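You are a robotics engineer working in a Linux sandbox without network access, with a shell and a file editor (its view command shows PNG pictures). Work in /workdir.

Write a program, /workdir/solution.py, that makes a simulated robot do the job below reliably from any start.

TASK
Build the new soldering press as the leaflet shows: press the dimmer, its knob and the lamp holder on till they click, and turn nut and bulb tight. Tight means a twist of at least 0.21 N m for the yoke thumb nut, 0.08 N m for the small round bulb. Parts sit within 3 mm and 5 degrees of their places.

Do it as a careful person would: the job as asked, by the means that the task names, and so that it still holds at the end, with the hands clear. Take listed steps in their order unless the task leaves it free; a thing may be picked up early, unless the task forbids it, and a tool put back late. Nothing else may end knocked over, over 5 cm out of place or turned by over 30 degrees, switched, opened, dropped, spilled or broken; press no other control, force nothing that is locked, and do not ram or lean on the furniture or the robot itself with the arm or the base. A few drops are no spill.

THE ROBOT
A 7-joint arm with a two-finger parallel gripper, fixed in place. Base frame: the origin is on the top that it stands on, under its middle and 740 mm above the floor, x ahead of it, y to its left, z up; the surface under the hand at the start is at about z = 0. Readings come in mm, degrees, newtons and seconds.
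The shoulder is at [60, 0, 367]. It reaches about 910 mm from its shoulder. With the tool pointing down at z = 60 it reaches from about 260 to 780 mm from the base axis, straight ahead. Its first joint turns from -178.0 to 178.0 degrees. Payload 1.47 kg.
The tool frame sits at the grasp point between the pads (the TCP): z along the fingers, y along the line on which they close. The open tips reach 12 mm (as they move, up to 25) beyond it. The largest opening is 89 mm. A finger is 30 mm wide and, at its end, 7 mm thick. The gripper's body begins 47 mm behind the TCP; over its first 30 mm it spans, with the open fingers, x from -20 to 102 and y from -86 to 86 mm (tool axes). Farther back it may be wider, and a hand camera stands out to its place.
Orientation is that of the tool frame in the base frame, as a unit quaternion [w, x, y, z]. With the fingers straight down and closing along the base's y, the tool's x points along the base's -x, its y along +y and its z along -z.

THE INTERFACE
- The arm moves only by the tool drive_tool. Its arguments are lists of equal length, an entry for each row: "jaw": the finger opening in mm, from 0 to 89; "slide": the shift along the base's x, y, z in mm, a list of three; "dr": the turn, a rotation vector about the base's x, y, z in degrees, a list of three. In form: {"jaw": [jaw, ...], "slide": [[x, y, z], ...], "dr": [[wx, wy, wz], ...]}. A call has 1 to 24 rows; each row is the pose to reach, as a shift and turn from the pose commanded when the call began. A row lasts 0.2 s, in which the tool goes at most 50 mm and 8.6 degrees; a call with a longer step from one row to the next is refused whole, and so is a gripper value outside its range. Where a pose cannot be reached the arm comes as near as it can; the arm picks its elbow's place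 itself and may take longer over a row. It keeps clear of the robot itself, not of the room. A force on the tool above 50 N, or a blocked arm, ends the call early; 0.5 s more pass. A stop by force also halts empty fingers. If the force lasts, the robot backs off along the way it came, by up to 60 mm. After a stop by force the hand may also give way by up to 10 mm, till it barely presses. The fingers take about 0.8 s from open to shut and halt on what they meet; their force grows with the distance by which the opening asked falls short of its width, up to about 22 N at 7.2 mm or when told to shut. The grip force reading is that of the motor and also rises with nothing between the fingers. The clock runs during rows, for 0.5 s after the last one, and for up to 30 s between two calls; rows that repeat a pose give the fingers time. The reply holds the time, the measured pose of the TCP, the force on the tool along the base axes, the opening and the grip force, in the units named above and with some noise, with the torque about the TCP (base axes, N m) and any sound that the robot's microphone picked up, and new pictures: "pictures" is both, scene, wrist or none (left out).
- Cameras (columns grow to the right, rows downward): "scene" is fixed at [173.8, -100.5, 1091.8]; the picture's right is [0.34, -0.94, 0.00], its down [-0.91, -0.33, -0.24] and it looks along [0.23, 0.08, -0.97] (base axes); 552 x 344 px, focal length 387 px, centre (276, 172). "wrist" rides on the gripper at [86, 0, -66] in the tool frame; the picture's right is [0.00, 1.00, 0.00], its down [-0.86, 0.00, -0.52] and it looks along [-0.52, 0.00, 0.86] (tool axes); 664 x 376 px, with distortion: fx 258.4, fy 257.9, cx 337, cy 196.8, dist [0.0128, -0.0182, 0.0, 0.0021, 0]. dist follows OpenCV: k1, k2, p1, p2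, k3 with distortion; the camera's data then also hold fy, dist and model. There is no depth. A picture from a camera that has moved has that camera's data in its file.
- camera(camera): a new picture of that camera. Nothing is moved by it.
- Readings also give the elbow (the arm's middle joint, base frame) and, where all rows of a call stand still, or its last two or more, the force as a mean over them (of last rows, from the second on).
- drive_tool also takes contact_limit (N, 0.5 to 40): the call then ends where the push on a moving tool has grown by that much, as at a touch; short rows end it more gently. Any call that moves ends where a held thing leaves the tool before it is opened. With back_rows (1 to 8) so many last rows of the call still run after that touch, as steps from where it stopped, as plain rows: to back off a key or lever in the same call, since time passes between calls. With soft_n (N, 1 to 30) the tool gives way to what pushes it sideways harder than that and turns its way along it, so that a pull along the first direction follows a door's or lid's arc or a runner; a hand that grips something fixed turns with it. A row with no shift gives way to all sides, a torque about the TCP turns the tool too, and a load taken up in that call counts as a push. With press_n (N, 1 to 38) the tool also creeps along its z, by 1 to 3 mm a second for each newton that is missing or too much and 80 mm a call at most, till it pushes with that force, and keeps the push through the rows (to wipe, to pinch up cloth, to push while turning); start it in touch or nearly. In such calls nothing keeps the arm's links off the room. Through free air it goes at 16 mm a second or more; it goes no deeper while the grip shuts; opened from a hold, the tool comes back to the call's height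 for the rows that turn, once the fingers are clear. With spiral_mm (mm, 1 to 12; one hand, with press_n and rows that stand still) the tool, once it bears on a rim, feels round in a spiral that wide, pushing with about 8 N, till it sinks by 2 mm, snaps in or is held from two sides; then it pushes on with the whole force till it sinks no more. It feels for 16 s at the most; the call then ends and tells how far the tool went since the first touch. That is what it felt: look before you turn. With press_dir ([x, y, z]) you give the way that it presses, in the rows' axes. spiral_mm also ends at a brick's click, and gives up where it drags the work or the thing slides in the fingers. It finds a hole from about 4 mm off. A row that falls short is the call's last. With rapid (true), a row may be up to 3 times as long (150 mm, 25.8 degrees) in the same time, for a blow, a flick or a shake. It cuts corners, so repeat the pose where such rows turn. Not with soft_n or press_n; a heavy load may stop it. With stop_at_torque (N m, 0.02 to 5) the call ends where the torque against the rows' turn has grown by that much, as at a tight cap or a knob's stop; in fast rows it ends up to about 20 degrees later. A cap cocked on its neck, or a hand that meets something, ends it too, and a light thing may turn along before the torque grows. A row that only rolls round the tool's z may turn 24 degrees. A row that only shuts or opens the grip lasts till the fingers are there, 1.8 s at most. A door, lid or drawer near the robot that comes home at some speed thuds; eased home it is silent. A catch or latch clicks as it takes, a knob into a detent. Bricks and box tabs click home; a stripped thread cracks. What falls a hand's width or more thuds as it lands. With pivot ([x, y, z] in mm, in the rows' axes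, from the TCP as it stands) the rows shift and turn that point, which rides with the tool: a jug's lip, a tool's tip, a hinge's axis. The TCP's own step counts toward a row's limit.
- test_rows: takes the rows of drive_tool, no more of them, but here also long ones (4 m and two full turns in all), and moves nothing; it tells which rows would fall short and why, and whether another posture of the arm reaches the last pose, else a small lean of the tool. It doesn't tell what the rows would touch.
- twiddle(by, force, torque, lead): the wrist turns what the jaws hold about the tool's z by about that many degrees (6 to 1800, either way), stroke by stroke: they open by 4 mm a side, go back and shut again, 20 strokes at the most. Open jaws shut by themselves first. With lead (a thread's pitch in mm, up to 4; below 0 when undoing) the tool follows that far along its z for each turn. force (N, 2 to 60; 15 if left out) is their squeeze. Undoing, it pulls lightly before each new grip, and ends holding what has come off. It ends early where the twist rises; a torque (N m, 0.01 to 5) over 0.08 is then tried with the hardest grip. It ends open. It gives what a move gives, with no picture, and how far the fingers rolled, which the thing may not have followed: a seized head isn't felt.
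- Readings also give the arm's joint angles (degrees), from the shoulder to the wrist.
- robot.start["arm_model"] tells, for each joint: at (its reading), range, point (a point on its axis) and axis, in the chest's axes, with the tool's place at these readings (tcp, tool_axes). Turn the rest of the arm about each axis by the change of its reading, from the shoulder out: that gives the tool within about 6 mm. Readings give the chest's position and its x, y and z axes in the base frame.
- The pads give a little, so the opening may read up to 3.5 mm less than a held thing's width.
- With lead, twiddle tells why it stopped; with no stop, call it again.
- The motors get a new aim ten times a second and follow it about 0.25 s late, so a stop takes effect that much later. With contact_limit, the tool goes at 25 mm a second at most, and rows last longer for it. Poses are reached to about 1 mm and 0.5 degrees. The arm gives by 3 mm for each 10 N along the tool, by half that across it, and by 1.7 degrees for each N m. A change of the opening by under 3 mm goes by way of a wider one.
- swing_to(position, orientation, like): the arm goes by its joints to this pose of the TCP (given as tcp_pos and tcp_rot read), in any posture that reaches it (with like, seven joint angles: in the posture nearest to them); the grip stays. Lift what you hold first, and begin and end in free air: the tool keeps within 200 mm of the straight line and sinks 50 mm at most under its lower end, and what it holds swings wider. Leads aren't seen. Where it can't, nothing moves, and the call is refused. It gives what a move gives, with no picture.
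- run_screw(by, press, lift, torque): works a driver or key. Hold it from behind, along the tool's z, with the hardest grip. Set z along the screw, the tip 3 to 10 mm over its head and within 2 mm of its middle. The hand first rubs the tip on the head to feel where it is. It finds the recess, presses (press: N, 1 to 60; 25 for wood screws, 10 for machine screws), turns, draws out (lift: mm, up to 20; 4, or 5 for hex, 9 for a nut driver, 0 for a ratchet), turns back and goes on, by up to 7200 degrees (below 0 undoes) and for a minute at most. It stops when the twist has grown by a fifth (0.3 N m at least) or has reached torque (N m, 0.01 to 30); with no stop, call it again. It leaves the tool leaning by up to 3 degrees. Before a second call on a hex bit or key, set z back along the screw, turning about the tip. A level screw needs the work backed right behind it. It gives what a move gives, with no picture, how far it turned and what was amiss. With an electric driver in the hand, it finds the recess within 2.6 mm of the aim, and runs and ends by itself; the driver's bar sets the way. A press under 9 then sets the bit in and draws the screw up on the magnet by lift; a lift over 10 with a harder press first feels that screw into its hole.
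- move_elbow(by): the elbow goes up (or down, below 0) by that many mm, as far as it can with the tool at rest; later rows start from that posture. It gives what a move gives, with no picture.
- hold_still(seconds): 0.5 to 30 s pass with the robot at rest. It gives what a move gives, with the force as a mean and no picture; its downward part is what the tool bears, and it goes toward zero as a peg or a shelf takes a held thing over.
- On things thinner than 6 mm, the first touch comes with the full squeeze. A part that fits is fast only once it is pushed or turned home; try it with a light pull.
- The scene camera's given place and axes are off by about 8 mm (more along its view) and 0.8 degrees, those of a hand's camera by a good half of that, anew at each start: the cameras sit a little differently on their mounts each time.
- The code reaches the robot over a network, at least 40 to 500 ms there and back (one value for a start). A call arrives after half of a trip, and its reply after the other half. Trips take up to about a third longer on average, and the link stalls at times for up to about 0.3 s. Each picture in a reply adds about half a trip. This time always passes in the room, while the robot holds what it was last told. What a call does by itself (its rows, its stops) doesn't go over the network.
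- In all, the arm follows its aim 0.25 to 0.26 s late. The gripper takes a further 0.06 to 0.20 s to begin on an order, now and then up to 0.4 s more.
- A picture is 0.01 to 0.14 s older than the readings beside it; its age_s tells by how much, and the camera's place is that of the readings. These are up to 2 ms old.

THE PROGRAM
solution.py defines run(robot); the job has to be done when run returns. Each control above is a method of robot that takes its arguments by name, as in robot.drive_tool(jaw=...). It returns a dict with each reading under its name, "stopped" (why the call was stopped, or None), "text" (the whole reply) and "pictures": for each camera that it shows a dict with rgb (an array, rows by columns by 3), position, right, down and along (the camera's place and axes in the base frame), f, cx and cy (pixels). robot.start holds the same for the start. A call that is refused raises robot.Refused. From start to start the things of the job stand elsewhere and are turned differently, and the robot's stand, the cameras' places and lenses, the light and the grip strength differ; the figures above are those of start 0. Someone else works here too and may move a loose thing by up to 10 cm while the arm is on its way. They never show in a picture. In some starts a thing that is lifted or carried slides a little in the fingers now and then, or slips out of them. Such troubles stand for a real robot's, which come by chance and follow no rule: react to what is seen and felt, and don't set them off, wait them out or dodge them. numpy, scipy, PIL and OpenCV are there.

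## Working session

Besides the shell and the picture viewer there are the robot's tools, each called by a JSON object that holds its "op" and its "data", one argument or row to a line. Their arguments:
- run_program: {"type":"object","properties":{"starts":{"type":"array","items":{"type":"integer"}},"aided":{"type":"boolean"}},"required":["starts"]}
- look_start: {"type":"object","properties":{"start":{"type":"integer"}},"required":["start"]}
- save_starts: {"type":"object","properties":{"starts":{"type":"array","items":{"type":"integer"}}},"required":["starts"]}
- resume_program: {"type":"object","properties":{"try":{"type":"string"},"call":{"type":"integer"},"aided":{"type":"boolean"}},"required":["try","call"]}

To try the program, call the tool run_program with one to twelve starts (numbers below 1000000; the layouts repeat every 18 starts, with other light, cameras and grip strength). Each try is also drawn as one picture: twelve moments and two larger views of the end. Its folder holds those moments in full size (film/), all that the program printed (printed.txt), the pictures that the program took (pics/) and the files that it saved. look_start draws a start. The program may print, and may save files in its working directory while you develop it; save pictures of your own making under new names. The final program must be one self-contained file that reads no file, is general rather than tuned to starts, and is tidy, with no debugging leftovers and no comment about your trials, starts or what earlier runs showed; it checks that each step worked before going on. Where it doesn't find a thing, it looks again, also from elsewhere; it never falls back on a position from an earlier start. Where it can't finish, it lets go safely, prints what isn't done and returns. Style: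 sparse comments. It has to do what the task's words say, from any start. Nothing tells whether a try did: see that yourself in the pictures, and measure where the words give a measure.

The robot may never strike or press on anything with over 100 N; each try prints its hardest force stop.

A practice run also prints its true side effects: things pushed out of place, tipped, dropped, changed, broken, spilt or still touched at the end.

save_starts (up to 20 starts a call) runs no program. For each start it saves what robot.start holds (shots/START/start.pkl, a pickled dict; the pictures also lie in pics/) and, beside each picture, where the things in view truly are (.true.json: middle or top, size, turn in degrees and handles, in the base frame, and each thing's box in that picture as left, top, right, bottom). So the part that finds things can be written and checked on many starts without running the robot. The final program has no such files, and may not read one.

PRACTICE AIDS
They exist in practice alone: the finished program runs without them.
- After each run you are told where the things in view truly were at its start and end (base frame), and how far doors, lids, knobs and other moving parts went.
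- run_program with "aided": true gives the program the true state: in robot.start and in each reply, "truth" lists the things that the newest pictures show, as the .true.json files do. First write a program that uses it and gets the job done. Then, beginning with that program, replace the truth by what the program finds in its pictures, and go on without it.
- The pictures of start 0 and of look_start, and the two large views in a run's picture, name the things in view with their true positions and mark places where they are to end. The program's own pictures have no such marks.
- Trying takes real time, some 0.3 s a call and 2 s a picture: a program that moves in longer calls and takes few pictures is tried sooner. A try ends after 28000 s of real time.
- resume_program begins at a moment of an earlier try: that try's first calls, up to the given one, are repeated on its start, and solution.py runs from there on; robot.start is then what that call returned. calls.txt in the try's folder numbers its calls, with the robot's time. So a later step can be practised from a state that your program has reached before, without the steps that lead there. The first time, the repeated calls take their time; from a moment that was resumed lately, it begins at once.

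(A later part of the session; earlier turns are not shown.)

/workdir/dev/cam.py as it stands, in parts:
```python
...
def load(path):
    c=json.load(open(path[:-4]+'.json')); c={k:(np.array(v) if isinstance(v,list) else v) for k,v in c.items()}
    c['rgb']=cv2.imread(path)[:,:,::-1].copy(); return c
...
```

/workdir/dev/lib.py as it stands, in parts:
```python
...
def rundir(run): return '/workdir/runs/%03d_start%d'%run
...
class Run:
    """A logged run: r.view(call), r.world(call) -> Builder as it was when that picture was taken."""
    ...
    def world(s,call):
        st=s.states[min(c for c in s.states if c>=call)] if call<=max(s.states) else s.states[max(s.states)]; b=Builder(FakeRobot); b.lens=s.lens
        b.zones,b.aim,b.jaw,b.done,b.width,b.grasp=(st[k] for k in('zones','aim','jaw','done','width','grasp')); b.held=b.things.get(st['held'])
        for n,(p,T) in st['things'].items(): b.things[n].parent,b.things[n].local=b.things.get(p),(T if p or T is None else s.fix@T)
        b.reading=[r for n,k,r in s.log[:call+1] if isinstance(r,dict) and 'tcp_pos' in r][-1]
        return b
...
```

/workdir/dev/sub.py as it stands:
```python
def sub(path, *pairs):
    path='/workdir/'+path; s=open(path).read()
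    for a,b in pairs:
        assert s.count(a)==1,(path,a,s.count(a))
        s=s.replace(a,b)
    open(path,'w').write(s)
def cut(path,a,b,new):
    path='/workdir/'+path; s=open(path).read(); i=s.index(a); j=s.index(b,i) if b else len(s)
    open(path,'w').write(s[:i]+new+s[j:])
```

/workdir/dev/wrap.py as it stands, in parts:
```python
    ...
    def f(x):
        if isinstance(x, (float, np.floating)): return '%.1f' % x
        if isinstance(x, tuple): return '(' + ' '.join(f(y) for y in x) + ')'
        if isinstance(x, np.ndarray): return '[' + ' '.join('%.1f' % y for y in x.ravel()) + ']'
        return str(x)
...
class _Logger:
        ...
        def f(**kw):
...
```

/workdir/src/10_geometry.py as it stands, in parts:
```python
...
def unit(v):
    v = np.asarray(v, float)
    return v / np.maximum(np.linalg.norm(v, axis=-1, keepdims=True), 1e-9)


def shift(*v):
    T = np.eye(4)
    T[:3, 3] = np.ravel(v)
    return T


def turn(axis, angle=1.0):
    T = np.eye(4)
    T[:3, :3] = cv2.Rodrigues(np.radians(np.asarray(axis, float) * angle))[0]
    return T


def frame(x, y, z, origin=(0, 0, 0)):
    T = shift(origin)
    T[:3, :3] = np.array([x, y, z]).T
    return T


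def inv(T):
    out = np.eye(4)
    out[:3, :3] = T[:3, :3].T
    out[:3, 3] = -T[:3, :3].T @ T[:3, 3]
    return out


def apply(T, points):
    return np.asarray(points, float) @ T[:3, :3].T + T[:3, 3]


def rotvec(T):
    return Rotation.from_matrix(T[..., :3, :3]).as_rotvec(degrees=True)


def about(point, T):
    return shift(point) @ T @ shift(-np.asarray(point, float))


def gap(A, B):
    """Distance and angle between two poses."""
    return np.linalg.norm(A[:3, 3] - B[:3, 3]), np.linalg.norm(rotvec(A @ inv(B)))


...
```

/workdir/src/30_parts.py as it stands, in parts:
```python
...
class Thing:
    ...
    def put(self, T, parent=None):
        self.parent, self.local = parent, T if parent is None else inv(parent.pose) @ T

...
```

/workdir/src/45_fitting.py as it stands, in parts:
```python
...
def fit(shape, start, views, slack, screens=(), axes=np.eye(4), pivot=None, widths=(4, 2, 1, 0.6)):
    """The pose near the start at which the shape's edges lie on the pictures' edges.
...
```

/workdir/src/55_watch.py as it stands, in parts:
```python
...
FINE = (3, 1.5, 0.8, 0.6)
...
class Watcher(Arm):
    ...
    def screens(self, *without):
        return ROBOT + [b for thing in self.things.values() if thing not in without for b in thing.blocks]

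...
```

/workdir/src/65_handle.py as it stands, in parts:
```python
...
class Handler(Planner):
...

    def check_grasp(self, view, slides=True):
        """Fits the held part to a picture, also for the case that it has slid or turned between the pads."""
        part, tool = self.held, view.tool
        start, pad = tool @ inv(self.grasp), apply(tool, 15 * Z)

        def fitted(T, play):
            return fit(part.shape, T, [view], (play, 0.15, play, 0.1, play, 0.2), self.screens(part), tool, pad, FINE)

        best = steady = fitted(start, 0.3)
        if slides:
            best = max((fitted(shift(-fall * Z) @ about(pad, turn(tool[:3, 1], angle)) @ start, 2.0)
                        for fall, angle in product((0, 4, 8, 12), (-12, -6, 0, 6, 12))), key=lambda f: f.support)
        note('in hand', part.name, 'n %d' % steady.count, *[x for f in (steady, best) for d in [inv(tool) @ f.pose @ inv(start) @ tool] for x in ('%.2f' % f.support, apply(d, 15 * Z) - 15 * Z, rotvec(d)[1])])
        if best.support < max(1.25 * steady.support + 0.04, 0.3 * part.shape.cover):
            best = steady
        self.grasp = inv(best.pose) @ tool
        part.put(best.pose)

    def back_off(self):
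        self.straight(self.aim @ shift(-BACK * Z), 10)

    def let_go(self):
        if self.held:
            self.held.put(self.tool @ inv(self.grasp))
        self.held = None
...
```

View /workdir/v/a.png

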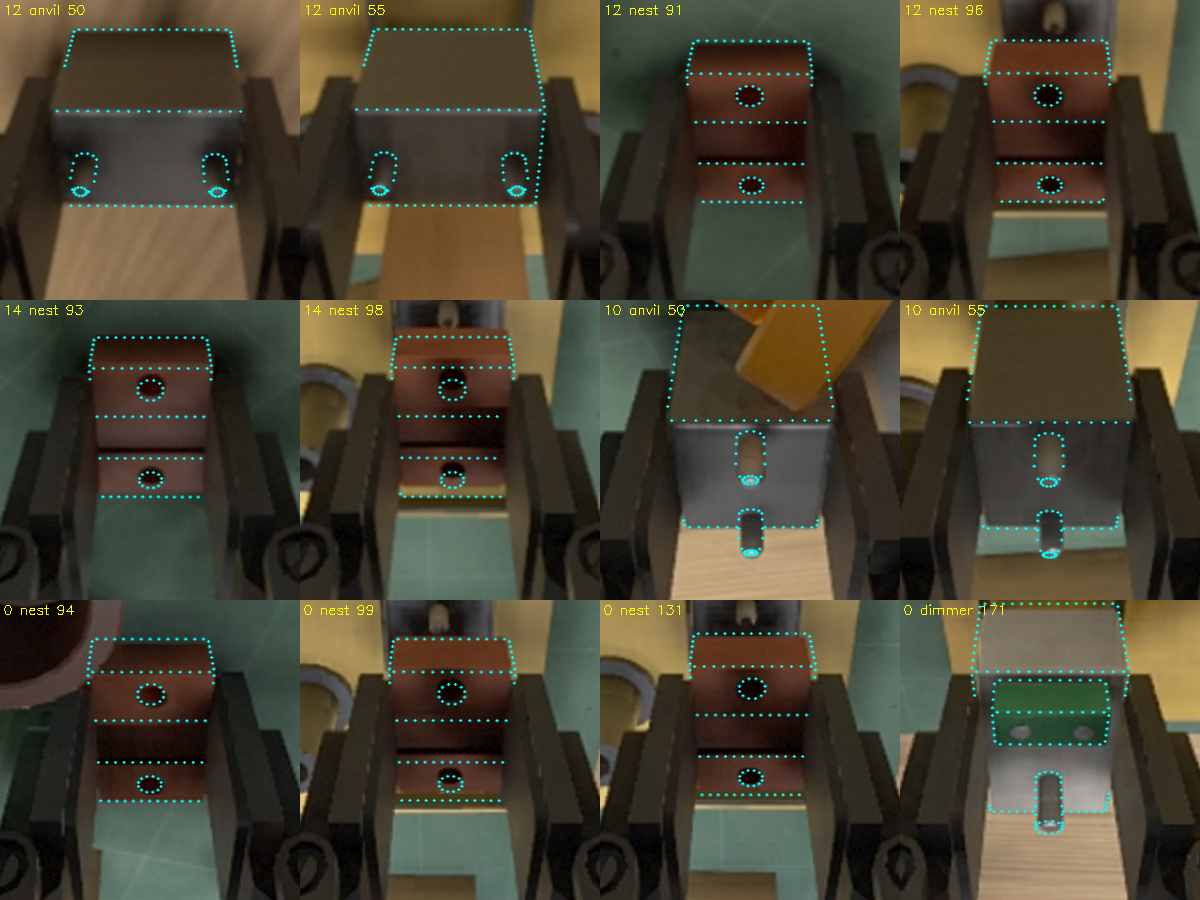

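```bash
cd /workdir && cat > /tmp/p.py <<'EOF'
exec(open('/workdir/dev/sub.py').read())
cut('src/65_handle.py','    def check_grasp(','    def back_off(','''    def check_grasp(self, view, slides=True):
        """Fits the held part to a picture, also for the case that it has slid down or turned between the pads."""
        part, tool = self.held, view.tool
        start, pad, y = tool @ inv(self.grasp), apply(tool, 15 * Z), tool[:3, 1]
        down = unit(y * y[2] - Z)

        def fitted(fall, angle, play):
            T = shift(fall * down) @ about(pad, turn(y, angle)) @ start
            found = fit(part.shape, T, [view], (0.25, 0.15, play, 0.1, play, 0.2), self.screens(part),
                        frame(np.cross(y, down), y, down), pad, FINE)
            found.score = found.support / part.shape.cover - 0.008 * gap(found.pose, start)[1]
            return found

        best = steady = fitted(0, 0, 0.25)
        if slides:
            best = max((fitted(fall, angle, 1.5) for fall, angle in product((0, 3, 6, 9, 13), (-12, -6, 0, 6, 12))),
                       key=lambda f: f.score)
        note('in hand', part.name, 'n %d' % steady.count, *[x for f in (steady, best) for d in [inv(tool) @ f.pose @ inv(start) @ tool] for x in ('%.2f' % f.score, apply(d, 15 * Z) - 15 * Z, rotvec(d)[1])], 'SLID' * int(best.score >= max(1.2 * steady.score + 0.04, 0.3)))
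        if best.score < max(1.2 * steady.score + 0.04, 0.3):
            best = steady
        self.grasp = inv(best.pose) @ tool
        part.put(best.pose)

''')
EOF
python /tmp/p.py; cat > /tmp/a.py <<'EOF'
exec(open('/workdir/dev/lib.py').read())
np.set_printoptions(precision=1)
def note(*a): print(s,c,*[round(x,1) if isinstance(x,float) else x for x in a])
for s in (0,7,12,10,14):
    r=Run(19,s)
    L=[l.split() for l in open(rundir((19,s))+'/notes.txt') if ' in hand ' in l or ' before ' in l]
    for l in L[:30]:
        c=int(l[0].split('/')[0])
        if c>=700: break
        if l[1]=='before': first=True; continue
        w=r.world(c); v=r.views[c]; part=w.held
        if part is None: continue
        if first:
            H0=inv(w.grasp); H=inv(v.tool)@r.fix@v.tool@H0; H[1,3]=H0[1,3]; G=inv(H)
        w.grasp=G; w.check_grasp(v,not first)
        if first: G=w.grasp
        first=False
EOF
python /tmp/a.py | awk '{ if (1) print }' | cut -c1-140
```

```text
0 45 in hand anvil n 125 0.52 [-0.4 -0.1 -0.3] -0.1 0.52 [-0.4 -0.1 -0.3] -0.1 
0 50 in hand anvil n 125 0.51 [0.4 0.1 0.2] 0.1 0.54 [0.1 0.  0.9] 0.9 
0 94 in hand nest n 96 0.61 [0.  0.2 0.1] 0.1 0.61 [0.  0.2 0.1] 0.1 
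0 99 in hand nest n 105 0.25 [ 0.9 -0.   0.7] -0.1 0.59 [-0.4 -0.1  3.1] -0.2 SLID
0 131 in hand nest n 105 0.23 [ 0.7 -0.1  0.4] -0.2 0.56 [-0.6 -0.1  3.2] 1.6 SLID
0 166 in hand dimmer n 159 0.47 [-0.7  0.2 -0.3] 0.3 0.47 [-0.7  0.2 -0.3] 0.3 
0 171 in hand dimmer n 157 0.53 [-0.4 -0.2 -0. ] 0.0 0.54 [-0.5 -0.2  0.2] 0.3 
0 212 in hand knob n 64 0.42 [0.1 0.1 0.1] -0.0 0.42 [0.1 0.1 0.1] -0.0 
0 217 in hand knob n 65 0.47 [ 0.  -0.   0.3] 0.0 0.51 [-0.3  0.   0.8] -0.1 
0 239 in hand knob n 63 0.46 [-0.   0.1  0.2] 0.0 0.46 [-0.   0.1  0.2] 0.0 
0 244 in hand knob n 63 0.49 [-0.2  0.  -0. ] -0.0 0.49 [-0.2  0.  -0.1] -0.3 
0 275 in hand holder n 117 0.53 [-0.2 -0.  -0.4] 0.0 0.53 [-0.2 -0.  -0.4] 0.0 
0 279 in hand holder n 118 0.63 [0.2 0.4 0. ] -0.1 0.63 [0.2 0.4 0.1] -0.5 
0 317 in hand bulb n 90 0.44 [-0.1 -0.1  0.1] 0.0 0.44 [-0.1 -0.1  0.1] 0.0 
0 322 in hand bulb n 90 0.45 [-0.2  0.3 -0.2] 0.0 0.53 [-0.5  0.2 -0.2] -2.9 
0 324 in hand bulb n 90 0.38 [-0.2  0.3 -0.3] -0.0 0.45 [-0.4  0.2 -0.3] -2.9 
7 51 in hand anvil n 142 0.40 [-0.  -0.  -0.1] -0.2 0.40 [-0.  -0.  -0.1] -0.2 
7 56 in hand anvil n 140 0.49 [-0.6 -0.3 -0.2] 0.2 0.51 [-0.5 -0.3 -0.1] 1.3 
7 95 in hand nest n 104 0.68 [-0.2  0.3 -0.1] -0.2 0.68 [-0.2  0.3 -0.1] -0.2 
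7 100 in hand nest n 105 0.57 [ 0.  -0.   0.1] -0.1 0.59 [-0.3 -0.   0.5] -0.9 
7 136 in hand dimmer n 172 0.42 [-0.1  0.1  0.2] 0.1 0.42 [-0.1  0.1  0.2] 0.1 
7 141 in hand dimmer n 171 0.47 [-0.9  0.1 -0.4] -0.3 0.48 [-0.8  0.1 -0.3] -1.5 
7 175 in hand knob n 62 0.44 [-0.2 -0.  -0. ] -0.0 0.44 [-0.2 -0.  -0. ] -0.0 
7 180 in hand knob n 62 0.42 [0.3 0.2 0.4] -0.0 0.50 [-0.2  0.3  1. ] -0.5 
7 184 in hand knob n 61 0.46 [-0.1  0.   0.2] 0.0 0.46 [-0.2  0.   0.3] 0.1 
7 186 in hand knob n 61 0.53 [0.2 0.  0.4] -0.0 0.55 [-0.1  0.   0.7] -0.1 
7 255 in hand holder n 150 0.46 [-0.1 -0.  -0.4] -0.0 0.46 [-0.1 -0.  -0.4] -0.0 
7 260 in hand holder n 147 0.63 [ 0.2  0.4 -0.2] -0.1 0.64 [ 0.3  0.4 -0.3] -0.1 
7 297 in hand bulb n 94 0.40 [-0.3  0.  -0. ] -0.1 0.40 [-0.3  0.  -0. ] -0.1 
7 302 in hand bulb n 94 0.45 [-0.  -0.1  0.3] -0.1 0.49 [-0.1 -0.1  0.7] -0.7 
12 50 in hand anvil n 145 0.39 [ 0.  -0.1  0.3] -0.3 0.39 [ 0.  -0.1  0.3] -0.3 
12 55 in hand anvil n 145 0.44 [ 0.  -0.   0.3] -0.1 0.45 [-0.2 -0.   0.5] -0.5 
12 91 in hand nest n 103 0.61 [ 0.  -0.1  0.2] -0.0 0.61 [ 0.  -0.1  0.2] -0.0 
12 96 in hand nest n 103 0.59 [-0.   0.1  0.1] 0.0 0.60 [-0.3  0.1  0.3] 0.3 
12 131 in hand dimmer n 174 0.34 [ 0.  -0.1  0.1] 0.0 0.34 [ 0.  -0.1  0.1] 0.0 
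12 136 in hand dimmer n 172 0.38 [-0.3  0.  -0.1] -0.1 0.38 [-0.6  0.   0.1] -1.2 
12 169 in hand dimmer n 173 0.39 [-0.1 -0.   0.1] -0.1 0.40 [-0.5 -0.   0.4] -1.1 
12 202 in hand knob n 62 0.32 [ 0.  -0.1  0. ] -0.0 0.32 [ 0.  -0.1  0. ] -0.0 
12 207 in hand knob n 62 0.27 [-0.  0.  0.] -0.0 0.35 [-0.1  0.   0.9] 1.5 
12 211 in hand knob n 63 0.34 [ 0.2 -0.   0.3] 0.0 0.37 [-0.3 -0.1  0.9] -0.5 
12 247 in hand knob n 65 0.30 [ 0.1 -0.1  0.3] 0.0 0.32 [-0.  -0.1  0.6] -0.3 
12 286 in hand holder n 145 0.36 [-0.  -0.1 -0. ] -0.1 0.36 [-0.  -0.1 -0. ] -0.1 
12 291 in hand holder n 134 0.63 [-0.  -0.3 -0.1] -0.2 0.64 [-0.  -0.3 -0.1] -0.2 
12 322 in hand bulb n 76 0.50 [ 0.  -0.1  0.1] -0.0 0.50 [ 0.  -0.1  0.1] -0.0 
12 328 in hand bulb n 88 0.27 [-0.  -0.   0.2] -0.0 0.26 [ 0.  -0.   0.2] -0.6 
10 50 in hand anvil n 102 0.54 [-0.3  0.2 -0.1] 0.1 0.54 [-0.3  0.2 -0.1] 0.1 
10 55 in hand anvil n 121 0.48 [ 0.  -0.   0.2] 0.1 0.49 [-0.1  0.   0.5] 0.2 
10 106 in hand nest n 105 0.59 [-0.2 -0.   0.2] 0.1 0.59 [-0.2 -0.   0.2] 0.1 
10 111 in hand nest n 105 0.54 [-0.4  0.2 -0.2] -0.0 0.55 [-0.3  0.2 -0.3] -0.3 
10 150 in hand dimmer n 168 0.39 [-0.3 -0.  -0.2] 0.1 0.39 [-0.3 -0.  -0.2] 0.1 
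10 155 in hand dimmer n 169 0.46 [-0.1 -0.  -0.1] 0.1 0.48 [-0.6 -0.1  0.4] 1.1 
10 188 in hand knob n 63 0.39 [-0.1 -0.   0.1] -0.0 0.39 [-0.1 -0.   0.1] -0.0 
10 193 in hand knob n 63 0.50 [0.  0.  0.3] -0.0 0.55 [-0.5  0.   0.8] -1.1 
10 248 in hand holder n 136 0.46 [-0.1 -0.  -0.3] -0.1 0.46 [-0.1 -0.  -0.3] -0.1 
10 253 in hand holder n 136 0.45 [0.6 0.2 1. ] -0.4 0.46 [0.2 0.2 1.3] -0.8 
10 277 in hand holder n 67 0.62 [ 0.1 -0.1 -0.1] 0.0 0.62 [ 0.1 -0.1 -0.1] 0.0 
10 283 in hand holder n 64 0.50 [ 0.4 -0.1  0.6] -0.1 0.79 [ 0.5 -0.2  0.3] -4.0 SLID
10 285 in hand holder n 64 0.63 [ 0.3 -0.1  0.6] -0.2 0.78 [ 0.4 -0.1  0.2] -3.7 
10 318 in hand bulb n 95 0.39 [-0.5  0.1 -0.5] -0.1 0.39 [-0.5  0.1 -0.5] -0.1 
10 323 in hand bulb n 96 0.43 [ 0.  -0.2  0.4] -0.0 0.46 [-0.2 -0.2  0.6] -0.2 
14 51 in hand anvil n 124 0.50 [-0.  -0.1  0.2] -0.3 0.50 [-0.  -0.1  0.2] -0.3 
14 56 in hand anvil n 123 0.39 [0.1 0.1 0.1] -0.1 0.41 [-0.2  0.2 -0.4] 1.9 
14 93 in hand nest n 107 0.65 [0.  0.1 0.1] -0.1 0.65 [0.  0.1 0.1] -0.1 
14 98 in hand nest n 107 0.63 [0.7 0.1 1. ] 0.3 0.68 [-0.2  0.2  2.1] -0.2 
14 125 in hand dimmer n 172 0.36 [-0.2  0.3 -0. ] -0.1 0.36 [-0.2  0.3 -0. ] -0.1 
14 162 in hand anvil n 26 0.33 [-0.  -0.1  0. ] -0.0 0.33 [-0.  -0.1  0. ] -0.0 
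14 166 in hand anvil n 45 0.60 [-0.3  0.1 -0.2] -0.1 0.62 [-0.2  0.1 -0.9] -0.3 
```

```bash
cd /workdir && grep -l -i crack runs/*/notes.txt runs/*/printed.txt 2>/dev/null; cat > /tmp/a.py <<'EOF'
import pickle,glob,numpy as np
for d in sorted(glob.glob('/workdir/runs/01[0-8]_start*')):
    try: log=pickle.load(open(d+'/log.pkl','rb'))
    except Exception as e: print(d,'no log'); continue
    for i,(n,kw,r) in enumerate(log):
        if isinstance(r,dict) and (n=='twiddle' or 'stop_at_torque' in kw):
            print(d[-12:],i,n,{k:v for k,v in kw.items() if k not in('slide','dr','jaw')},r['ft_torque'],r['opening'],r.get('heard'),(r['stopped'] or '')[:80],'|',' '.join(l for l in r['text'].split('\n') if not any(l.startswith(k) for k in('t:','tcp','ft_','open','grasp','joint','elbow','chest','mean','stopped','heard')))[:200])
EOF
python /tmp/a.py | cut -c1-330 | head -40; for r in 015 016 017; do echo $r; grep -c . runs/${r}_start7/notes.txt; done; cut -c1-200 runs/017_start7/notes.txt | tail -45
```

```text
/workdir/runs/010_start12 no log
s/010_start7 241 twiddle {'by': 720, 'force': 22, 'torque': 0.12, 'lead': 3.6} [-0.02, -0.01, -0.03] 44.6 pop it has come off its thread and is still held | fingers rolled: 11.0 strokes: 1
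s/010_start7 242 twiddle {'by': 720, 'force': 22, 'torque': 0.12, 'lead': 3.6} [0.01, -0.04, -0.02] 64.6 None  | fingers rolled: 584.0 strokes: 9
/011_start17 188 drive_tool {'press_n': 5, 'stop_at_torque': 0.12} [0.0, 0.01, 0.02] 44.8 None stopped in row 10: the torque grew by the amount asked; the commanded pose is no | 
s/011_start6 332 drive_tool {'press_n': 5, 'stop_at_torque': 0.3} [0.08, 0.08, 0.04] 29.7 None  | 
s/011_start6 333 drive_tool {'press_n': 5, 'stop_at_torque': 0.3} [0.01, 0.02, 0.03] 29.7 None  | 
s/011_start6 338 drive_tool {'press_n': 5, 'stop_at_torque': 0.3} [0.12, 0.02, 0.02] 30.2 None  | 
s/011_start6 339 drive_tool {'press_n': 5, 'stop_at_torque': 0.3} [0.05, 0.08, 0.03] 30.2 None  | 
s/011_start6 344 drive_tool {'press_n': 5, 'stop_at_torque': 0.3} [0.05, 0.08, 0.02] 29.8 None  | 
s/011_start6 345 drive_tool {'press_n': 5, 'stop_at_torque': 0.3} [-0.04, 0.06, 0.01] 29.8 None  | 
s/011_start6 350 drive_tool {'press_n': 5, 'stop_at_torque': 0.3} [0.07, 0.02, 0.03] 29.9 None  | 
s/011_start6 351 drive_tool {'press_n': 5, 'stop_at_torque': 0.3} [-0.02, -0.08, 0.17] 29.9 None stopped in row 8: the torque grew by the amount asked; the commanded pose is now | 
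s/011_start7 213 drive_tool {'press_n': 5, 'stop_at_torque': 0.12} [0.04, 0.11, 0.0] 44.3 None  | 
s/011_start7 214 drive_tool {'press_n': 5, 'stop_at_torque': 0.12} [0.04, -0.01, 0.0] 44.3 None  | 
s/011_start7 219 drive_tool {'press_n': 5, 'stop_at_torque': 0.12} [0.03, 0.02, 0.03] 45.0 None  | 
s/011_start7 220 drive_tool {'press_n': 5, 'stop_at_torque': 0.12} [-0.02, -0.05, 0.01] 45.0 None  | 
s/011_start7 225 drive_tool {'press_n': 5, 'stop_at_torque': 0.12} [-0.05, 0.01, -0.02] 44.5 None  | 
s/011_start7 226 drive_tool {'press_n': 5, 'stop_at_torque': 0.12} [0.06, 0.02, 0.02] 44.5 None  | 
s/011_start7 231 drive_tool {'press_n': 5, 'stop_at_torque': 0.12} [0.0, 0.06, 0.01] 44.3 None  | 
s/011_start7 232 drive_tool {'press_n': 5, 'stop_at_torque': 0.12} [0.05, -0.02, 0.03] 44.3 None  | 
s/011_start7 237 drive_tool {'press_n': 5, 'stop_at_torque': 0.12} [0.0, 0.03, 0.0] 44.6 None  | 
s/011_start7 238 drive_tool {'press_n': 5, 'stop_at_torque': 0.12} [0.02, 0.02, 0.02] 44.6 None  | 
s/011_start7 243 drive_tool {'press_n': 5, 'stop_at_torque': 0.12} [0.02, 0.01, 0.04] 44.3 None  | 
s/011_start7 244 drive_tool {'press_n': 5, 'stop_at_torque': 0.12} [0.0, 0.01, -0.02] 44.3 None  | 
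s/011_start7 249 drive_tool {'press_n': 5, 'stop_at_torque': 0.12} [-0.03, 0.08, 0.04] 44.3 None  | 
s/011_start7 250 drive_tool {'press_n': 5, 'stop_at_torque': 0.12} [0.04, -0.02, 0.0] 44.3 None  | 
s/011_start7 255 drive_tool {'press_n': 5, 'stop_at_torque': 0.12} [-0.01, 0.09, 0.04] 44.2 None  | 
s/011_start7 256 drive_tool {'press_n': 5, 'stop_at_torque': 0.12} [0.06, 0.01, 0.05] 44.2 None  | 
s/011_start7 261 drive_tool {'press_n': 5, 'stop_at_torque': 0.12} [0.01, 0.01, 0.02] 44.6 None  | 
s/011_start7 262 drive_tool {'press_n': 5, 'stop_at_torque': 0.12} [0.05, 0.02, 0.04] 44.6 None  | 
s/011_start7 267 drive_tool {'press_n': 5, 'stop_at_torque': 0.12} [0.02, 0.12, 0.02] 43.9 None  | 
s/011_start7 268 drive_tool {'press_n': 5, 'stop_at_torque': 0.12} [0.0, -0.02, 0.01] 43.9 None  | 
s/011_start7 273 drive_tool {'press_n': 5, 'stop_at_torque': 0.12} [0.01, 0.05, 0.02] 44.0 None  | 
s/011_start7 274 drive_tool {'press_n': 5, 'stop_at_torque': 0.12} [0.03, 0.03, 0.01] 44.5 None  | 
s/011_start7 279 drive_tool {'press_n': 5, 'stop_at_torque': 0.12} [-0.01, 0.13, 0.04] 45.2 None  | 
s/011_start7 280 drive_tool {'press_n': 5, 'stop_at_torque': 0.12} [0.02, -0.02, 0.01] 44.7 None  | 
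s/011_start7 285 drive_tool {'press_n': 5, 'stop_at_torque': 0.12} [0.02, 0.01, 0.01] 43.2 None  | 
s/011_start7 286 drive_tool {'press_n': 5, 'stop_at_torque': 0.12} [0.01, 0.0, 0.0] 46.7 None stopped in row 9: the held thing left the tool; the commanded pose is now the me | 
s/012_start7 17 drive_tool {'press_n': 10, 'stop_at_torque': 0.13} [0.0, 0.34, 0.0] 44.5 None  | 
s/012_start7 18 drive_tool {'press_n': 10, 'stop_at_torque': 0.13} [0.12, 0.14, 0.04] 44.5 None  | 
015
32
016
96
017
49
10/356s turn 10 [0.6 -0.9 3.1] F [-4.1 1.7 8.7] M [22.0 18.0 1.0]   (lder 43.0 63.0 1)
15/365s turn 10 [0.8 -0.2 2.2] F [-4.7 0.5 9.5] M [20.0 25.0 1.0]   (lder 43.0 61.0 1)
20/375s turn 10 [-0.8 -1.4 1.1] F [-3.5 1.3 10.7] M [16.0 13.0 4.0]   (lder 44.0 59.0 2)
25/384s turn 10 [2.3 -1.0 -1.2] F [-3.9 4.5 7.2] M [49.0 42.0 1.0]   (lder 43.0 56.0 1)
30/393s turn 10 [1.0 0.2 0.2] F [-6.7 3.6 7.5] M [34.0 32.0 7.0]   (lder 43.0 52.0 1)
34/399s shut [-2.0 1.4 -1.0] F [-0.1 0.1 0.9] M [-2.0 -1.0 -2.0]   (lder 44.0 52.0 2)
35/401s turn 10 [-1.7 1.7 -2.1] F [-1.6 -1.7 9.8] M [-19.0 29.0 9.0]   (lder 43.0 36.0 1)
36/403s turn 10 [-0.6 1.9 -2.0] F [-2.8 -0.1 8.9] M [-1.0 33.0 5.0]   (lder 43.0 18.0 1)
37/404s turn 10 [0.0 1.5 -2.2] F [-3.4 1.0 9.4] M [3.0 33.0 5.0]   (lder 43.0 -2.0 0)
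46/421s press [10.1 -36.0 -23.4] F [-2.0 -0.5 6.7] M [0.0 0.0 5.0] snap  (lder 43.0 -2.0 0)
54/434s shut [1.3 0.4 3.2] F [0.7 1.8 1.1] M [15.0 -6.0 1.0] pop  (lder 43.0 -2.0 1)
55/436s slow [0.8 0.4 3.2] F [0.0 2.9 3.0] M [11.0 2.0 -1.0]   (lder 43.0 -5.0 1)
56/438s slow [0.5 0.3 3.3] F [-0.1 2.0 2.9] M [8.0 2.0 2.0]   (lder 43.0 -8.0 1)
57/439s slow [0.3 -0.3 3.2] F [-0.8 1.3 6.2] M [-3.0 6.0 5.0]   (lder 43.0 -11.0 0)
58/441s slow [0.4 -0.2 3.2] F [-0.3 1.8 2.8] M [7.0 -3.0 3.0]   (lder 43.0 -14.0 0)
59/443s slow [0.4 -0.3 3.2] F [-0.7 1.2 3.8] M [2.0 -2.0 5.0]   (lder 43.0 -17.0 0)
60/444s slow [0.3 -0.6 3.1] F [-0.9 1.3 6.1] M [-5.0 4.0 4.0]   (lder 43.0 -20.0 0)
61/446s slow [0.4 -0.5 3.2] F [-1.2 2.2 5.6] M [13.0 3.0 1.0]   (lder 43.0 -23.0 1)
62/448s slow [0.5 -0.2 3.2] F [-0.1 1.0 3.3] M [1.0 2.0 -3.0]   (lder 43.0 -26.0 0)
63/449s slow [0.6 -0.1 3.1] F [0.2 1.4 5.1] M [1.0 5.0 4.0]   (lder 43.0 -29.0 0)
64/451s slow [0.5 -0.3 3.1] F [1.1 0.8 5.5] M [1.0 6.0 5.0]   (lder 43.0 -32.0 0)
65/453s slow [0.3 -0.2 3.2] F [-0.1 2.4 5.6] M [5.0 7.0 5.0]   (lder 43.0 -35.0 0)
66/454s slow [0.2 -0.5 3.2] F [0.2 1.5 7.0] M [5.0 3.0 5.0]   (lder 43.0 -38.0 1)
67/456s slow [0.3 -0.4 3.2] F [0.4 1.2 4.8] M [-3.0 0.0 1.0]   (lder 43.0 -41.0 0)
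68/457s slow [0.6 -0.3 3.2] F [0.6 2.2 4.2] M [3.0 3.0 2.0]   (lder 43.0 -44.0 0)
69/459s slow [0.5 -0.4 3.1] F [0.3 1.2 4.9] M [0.0 4.0 -2.0]   (lder 43.0 -47.0 0)
70/461s slow [0.5 -0.4 3.1] F [-0.3 0.7 5.7] M [2.0 3.0 5.0]   (lder 43.0 -50.0 0)
71/462s slow [0.5 -0.2 3.2] F [1.2 1.0 4.2] M [1.0 0.0 3.0]   (lder 43.0 -53.0 0)
72/464s slow [0.3 -0.6 3.1] F [-0.5 -0.4 5.3] M [-8.0 6.0 5.0]   (lder 43.0 -56.0 0)
73/466s slow [0.3 -0.6 3.2] F [-1.1 1.8 6.3] M [5.0 3.0 1.0]   (lder 43.0 -59.0 0)
74/467s slow [0.1 -1.0 3.2] F [-1.3 2.0 8.3] M [6.0 8.0 5.0]   (lder 43.0 -62.0 0)
75/469s slow [0.3 -0.4 3.2] F [0.0 1.4 6.8] M [-4.0 8.0 4.0]   (lder 43.0 -65.0 0)
76/470s slow [0.5 -0.5 3.1] F [1.1 0.2 5.3] M [0.0 4.0 6.0]   (lder 43.0 -68.0 0)
77/472s slow [0.3 -0.7 3.1] F [-1.2 1.4 6.5] M [3.0 5.0 1.0]   (lder 43.0 -71.0 0)
78/473s slow [0.2 -0.6 3.1] F [0.6 1.3 5.1] M [6.0 -1.0 3.0]   (lder 43.0 -74.0 0)
79/475s slow [0.3 -0.7 3.2] F [-0.5 1.3 4.6] M [6.0 5.0 4.0]   (lder 43.0 -77.0 0)
80/477s slow [0.2 -0.6 3.1] F [-0.7 1.7 5.6] M [3.0 5.0 3.0]   (lder 43.0 -80.0 0)
81/478s slow [0.2 -0.6 3.1] F [-0.6 0.2 5.9] M [-2.0 0.0 0.0]   (lder 43.0 -83.0 0)
82/480s slow [0.1 -0.6 3.1] F [0.2 2.1 5.5] M [9.0 2.0 3.0]   (lder 43.0 -86.0 0)
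83/482s slow [0.3 -0.5 3.1] F [-0.5 0.4 4.8] M [-10.0 -5.0 0.0]   (lder 43.0 -89.0 0)
84/483s slow [0.2 -0.6 3.1] F [1.0 -0.1 4.8] M [-6.0 -1.0 0.0]   (lder 43.0 -92.0 0)
89/493s turn 20 [0.1 -1.0 -0.0] F [-6.1 -2.0 19.7] M [-13.0 24.0 13.0]   (lder 43.0 -110.0 0)
90/495s turn 20 [0.1 -1.3 0.1] F [-6.1 -2.2 18.4] M [3.0 16.0 9.0]   (lder 43.0 -140.0 1)
91/496s turn 20 [-0.6 -2.3 -0.1] F [-5.0 -2.1 21.2] M [-9.0 12.0 14.0]   (lder 43.0 -169.0 1)
94/500s end [1.2 -0.8 29.4] F [-0.5 0.4 -0.3] M [4.0 2.0 -1.0]   (lder 44.0 -170.0 0)
```

```bash
cd /workdir; ls src dev runs | head -120; wc -l src/*.py
```

```text
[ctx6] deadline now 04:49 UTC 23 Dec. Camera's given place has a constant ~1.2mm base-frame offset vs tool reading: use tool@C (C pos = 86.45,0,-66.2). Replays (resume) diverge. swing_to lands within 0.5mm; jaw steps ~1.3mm
dev:
allscenes.py
arm0.py
base0.py
build.py
cal12.pkl
cal12b.pkl
cam.py
colours.pkl
crops.py
exp1.py
exp2.py
exp3.py
fk0.py
gripview.py
k.py
leaf.py
lib.py
m1.py
m2.py
m3.py
m4.py
m5.py
measure.py
mont.py
show.sh
sub.py
survey0.py
t1.py
t10.py
t11.py
t12.py
t13.py
t14.py
t15.py
t16.py
t2.py
t3.py
t4.py
t5.py
t6.py
t7.py
t8.py
t9.py
wrap.py

runs:
002_start0
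003_start0
004_start0
005_start12
006_start12
007_start12
008_start0
008_start1
008_start10
008_start11
008_start2
008_start3
008_start4
008_start5
008_start6
008_start7
008_start8
008_start9
009_start11
009_start12
009_start13
009_start14
009_start15
009_start16
009_start17
010_start12
010_start7
011_start0
011_start14
011_start17
011_start6
011_start7
012_start7
013_start7
014_start7
015_start7
016_start7
017_start7
018_start7
019_start0
019_start10
019_start12
019_start14
019_start3
019_start7
020_start7

src:
10_geometry.py
20_shapes.py
30_parts.py
40_kinematics.py
45_fitting.py
47_search.py
50_arm.py
55_watch.py
60_grasp.py
65_handle.py
68_mount.py
70_job.py
   92 src/10_geometry.py
  202 src/20_shapes.py
  193 src/30_parts.py
  148 src/40_kinematics.py
  211 src/45_fitting.py
   72 src/47_search.py
  189 src/50_arm.py
  285 src/55_watch.py
  164 src/60_grasp.py
  100 src/65_handle.py
  187 src/68_mount.py
  116 src/70_job.py
 1959 total
```

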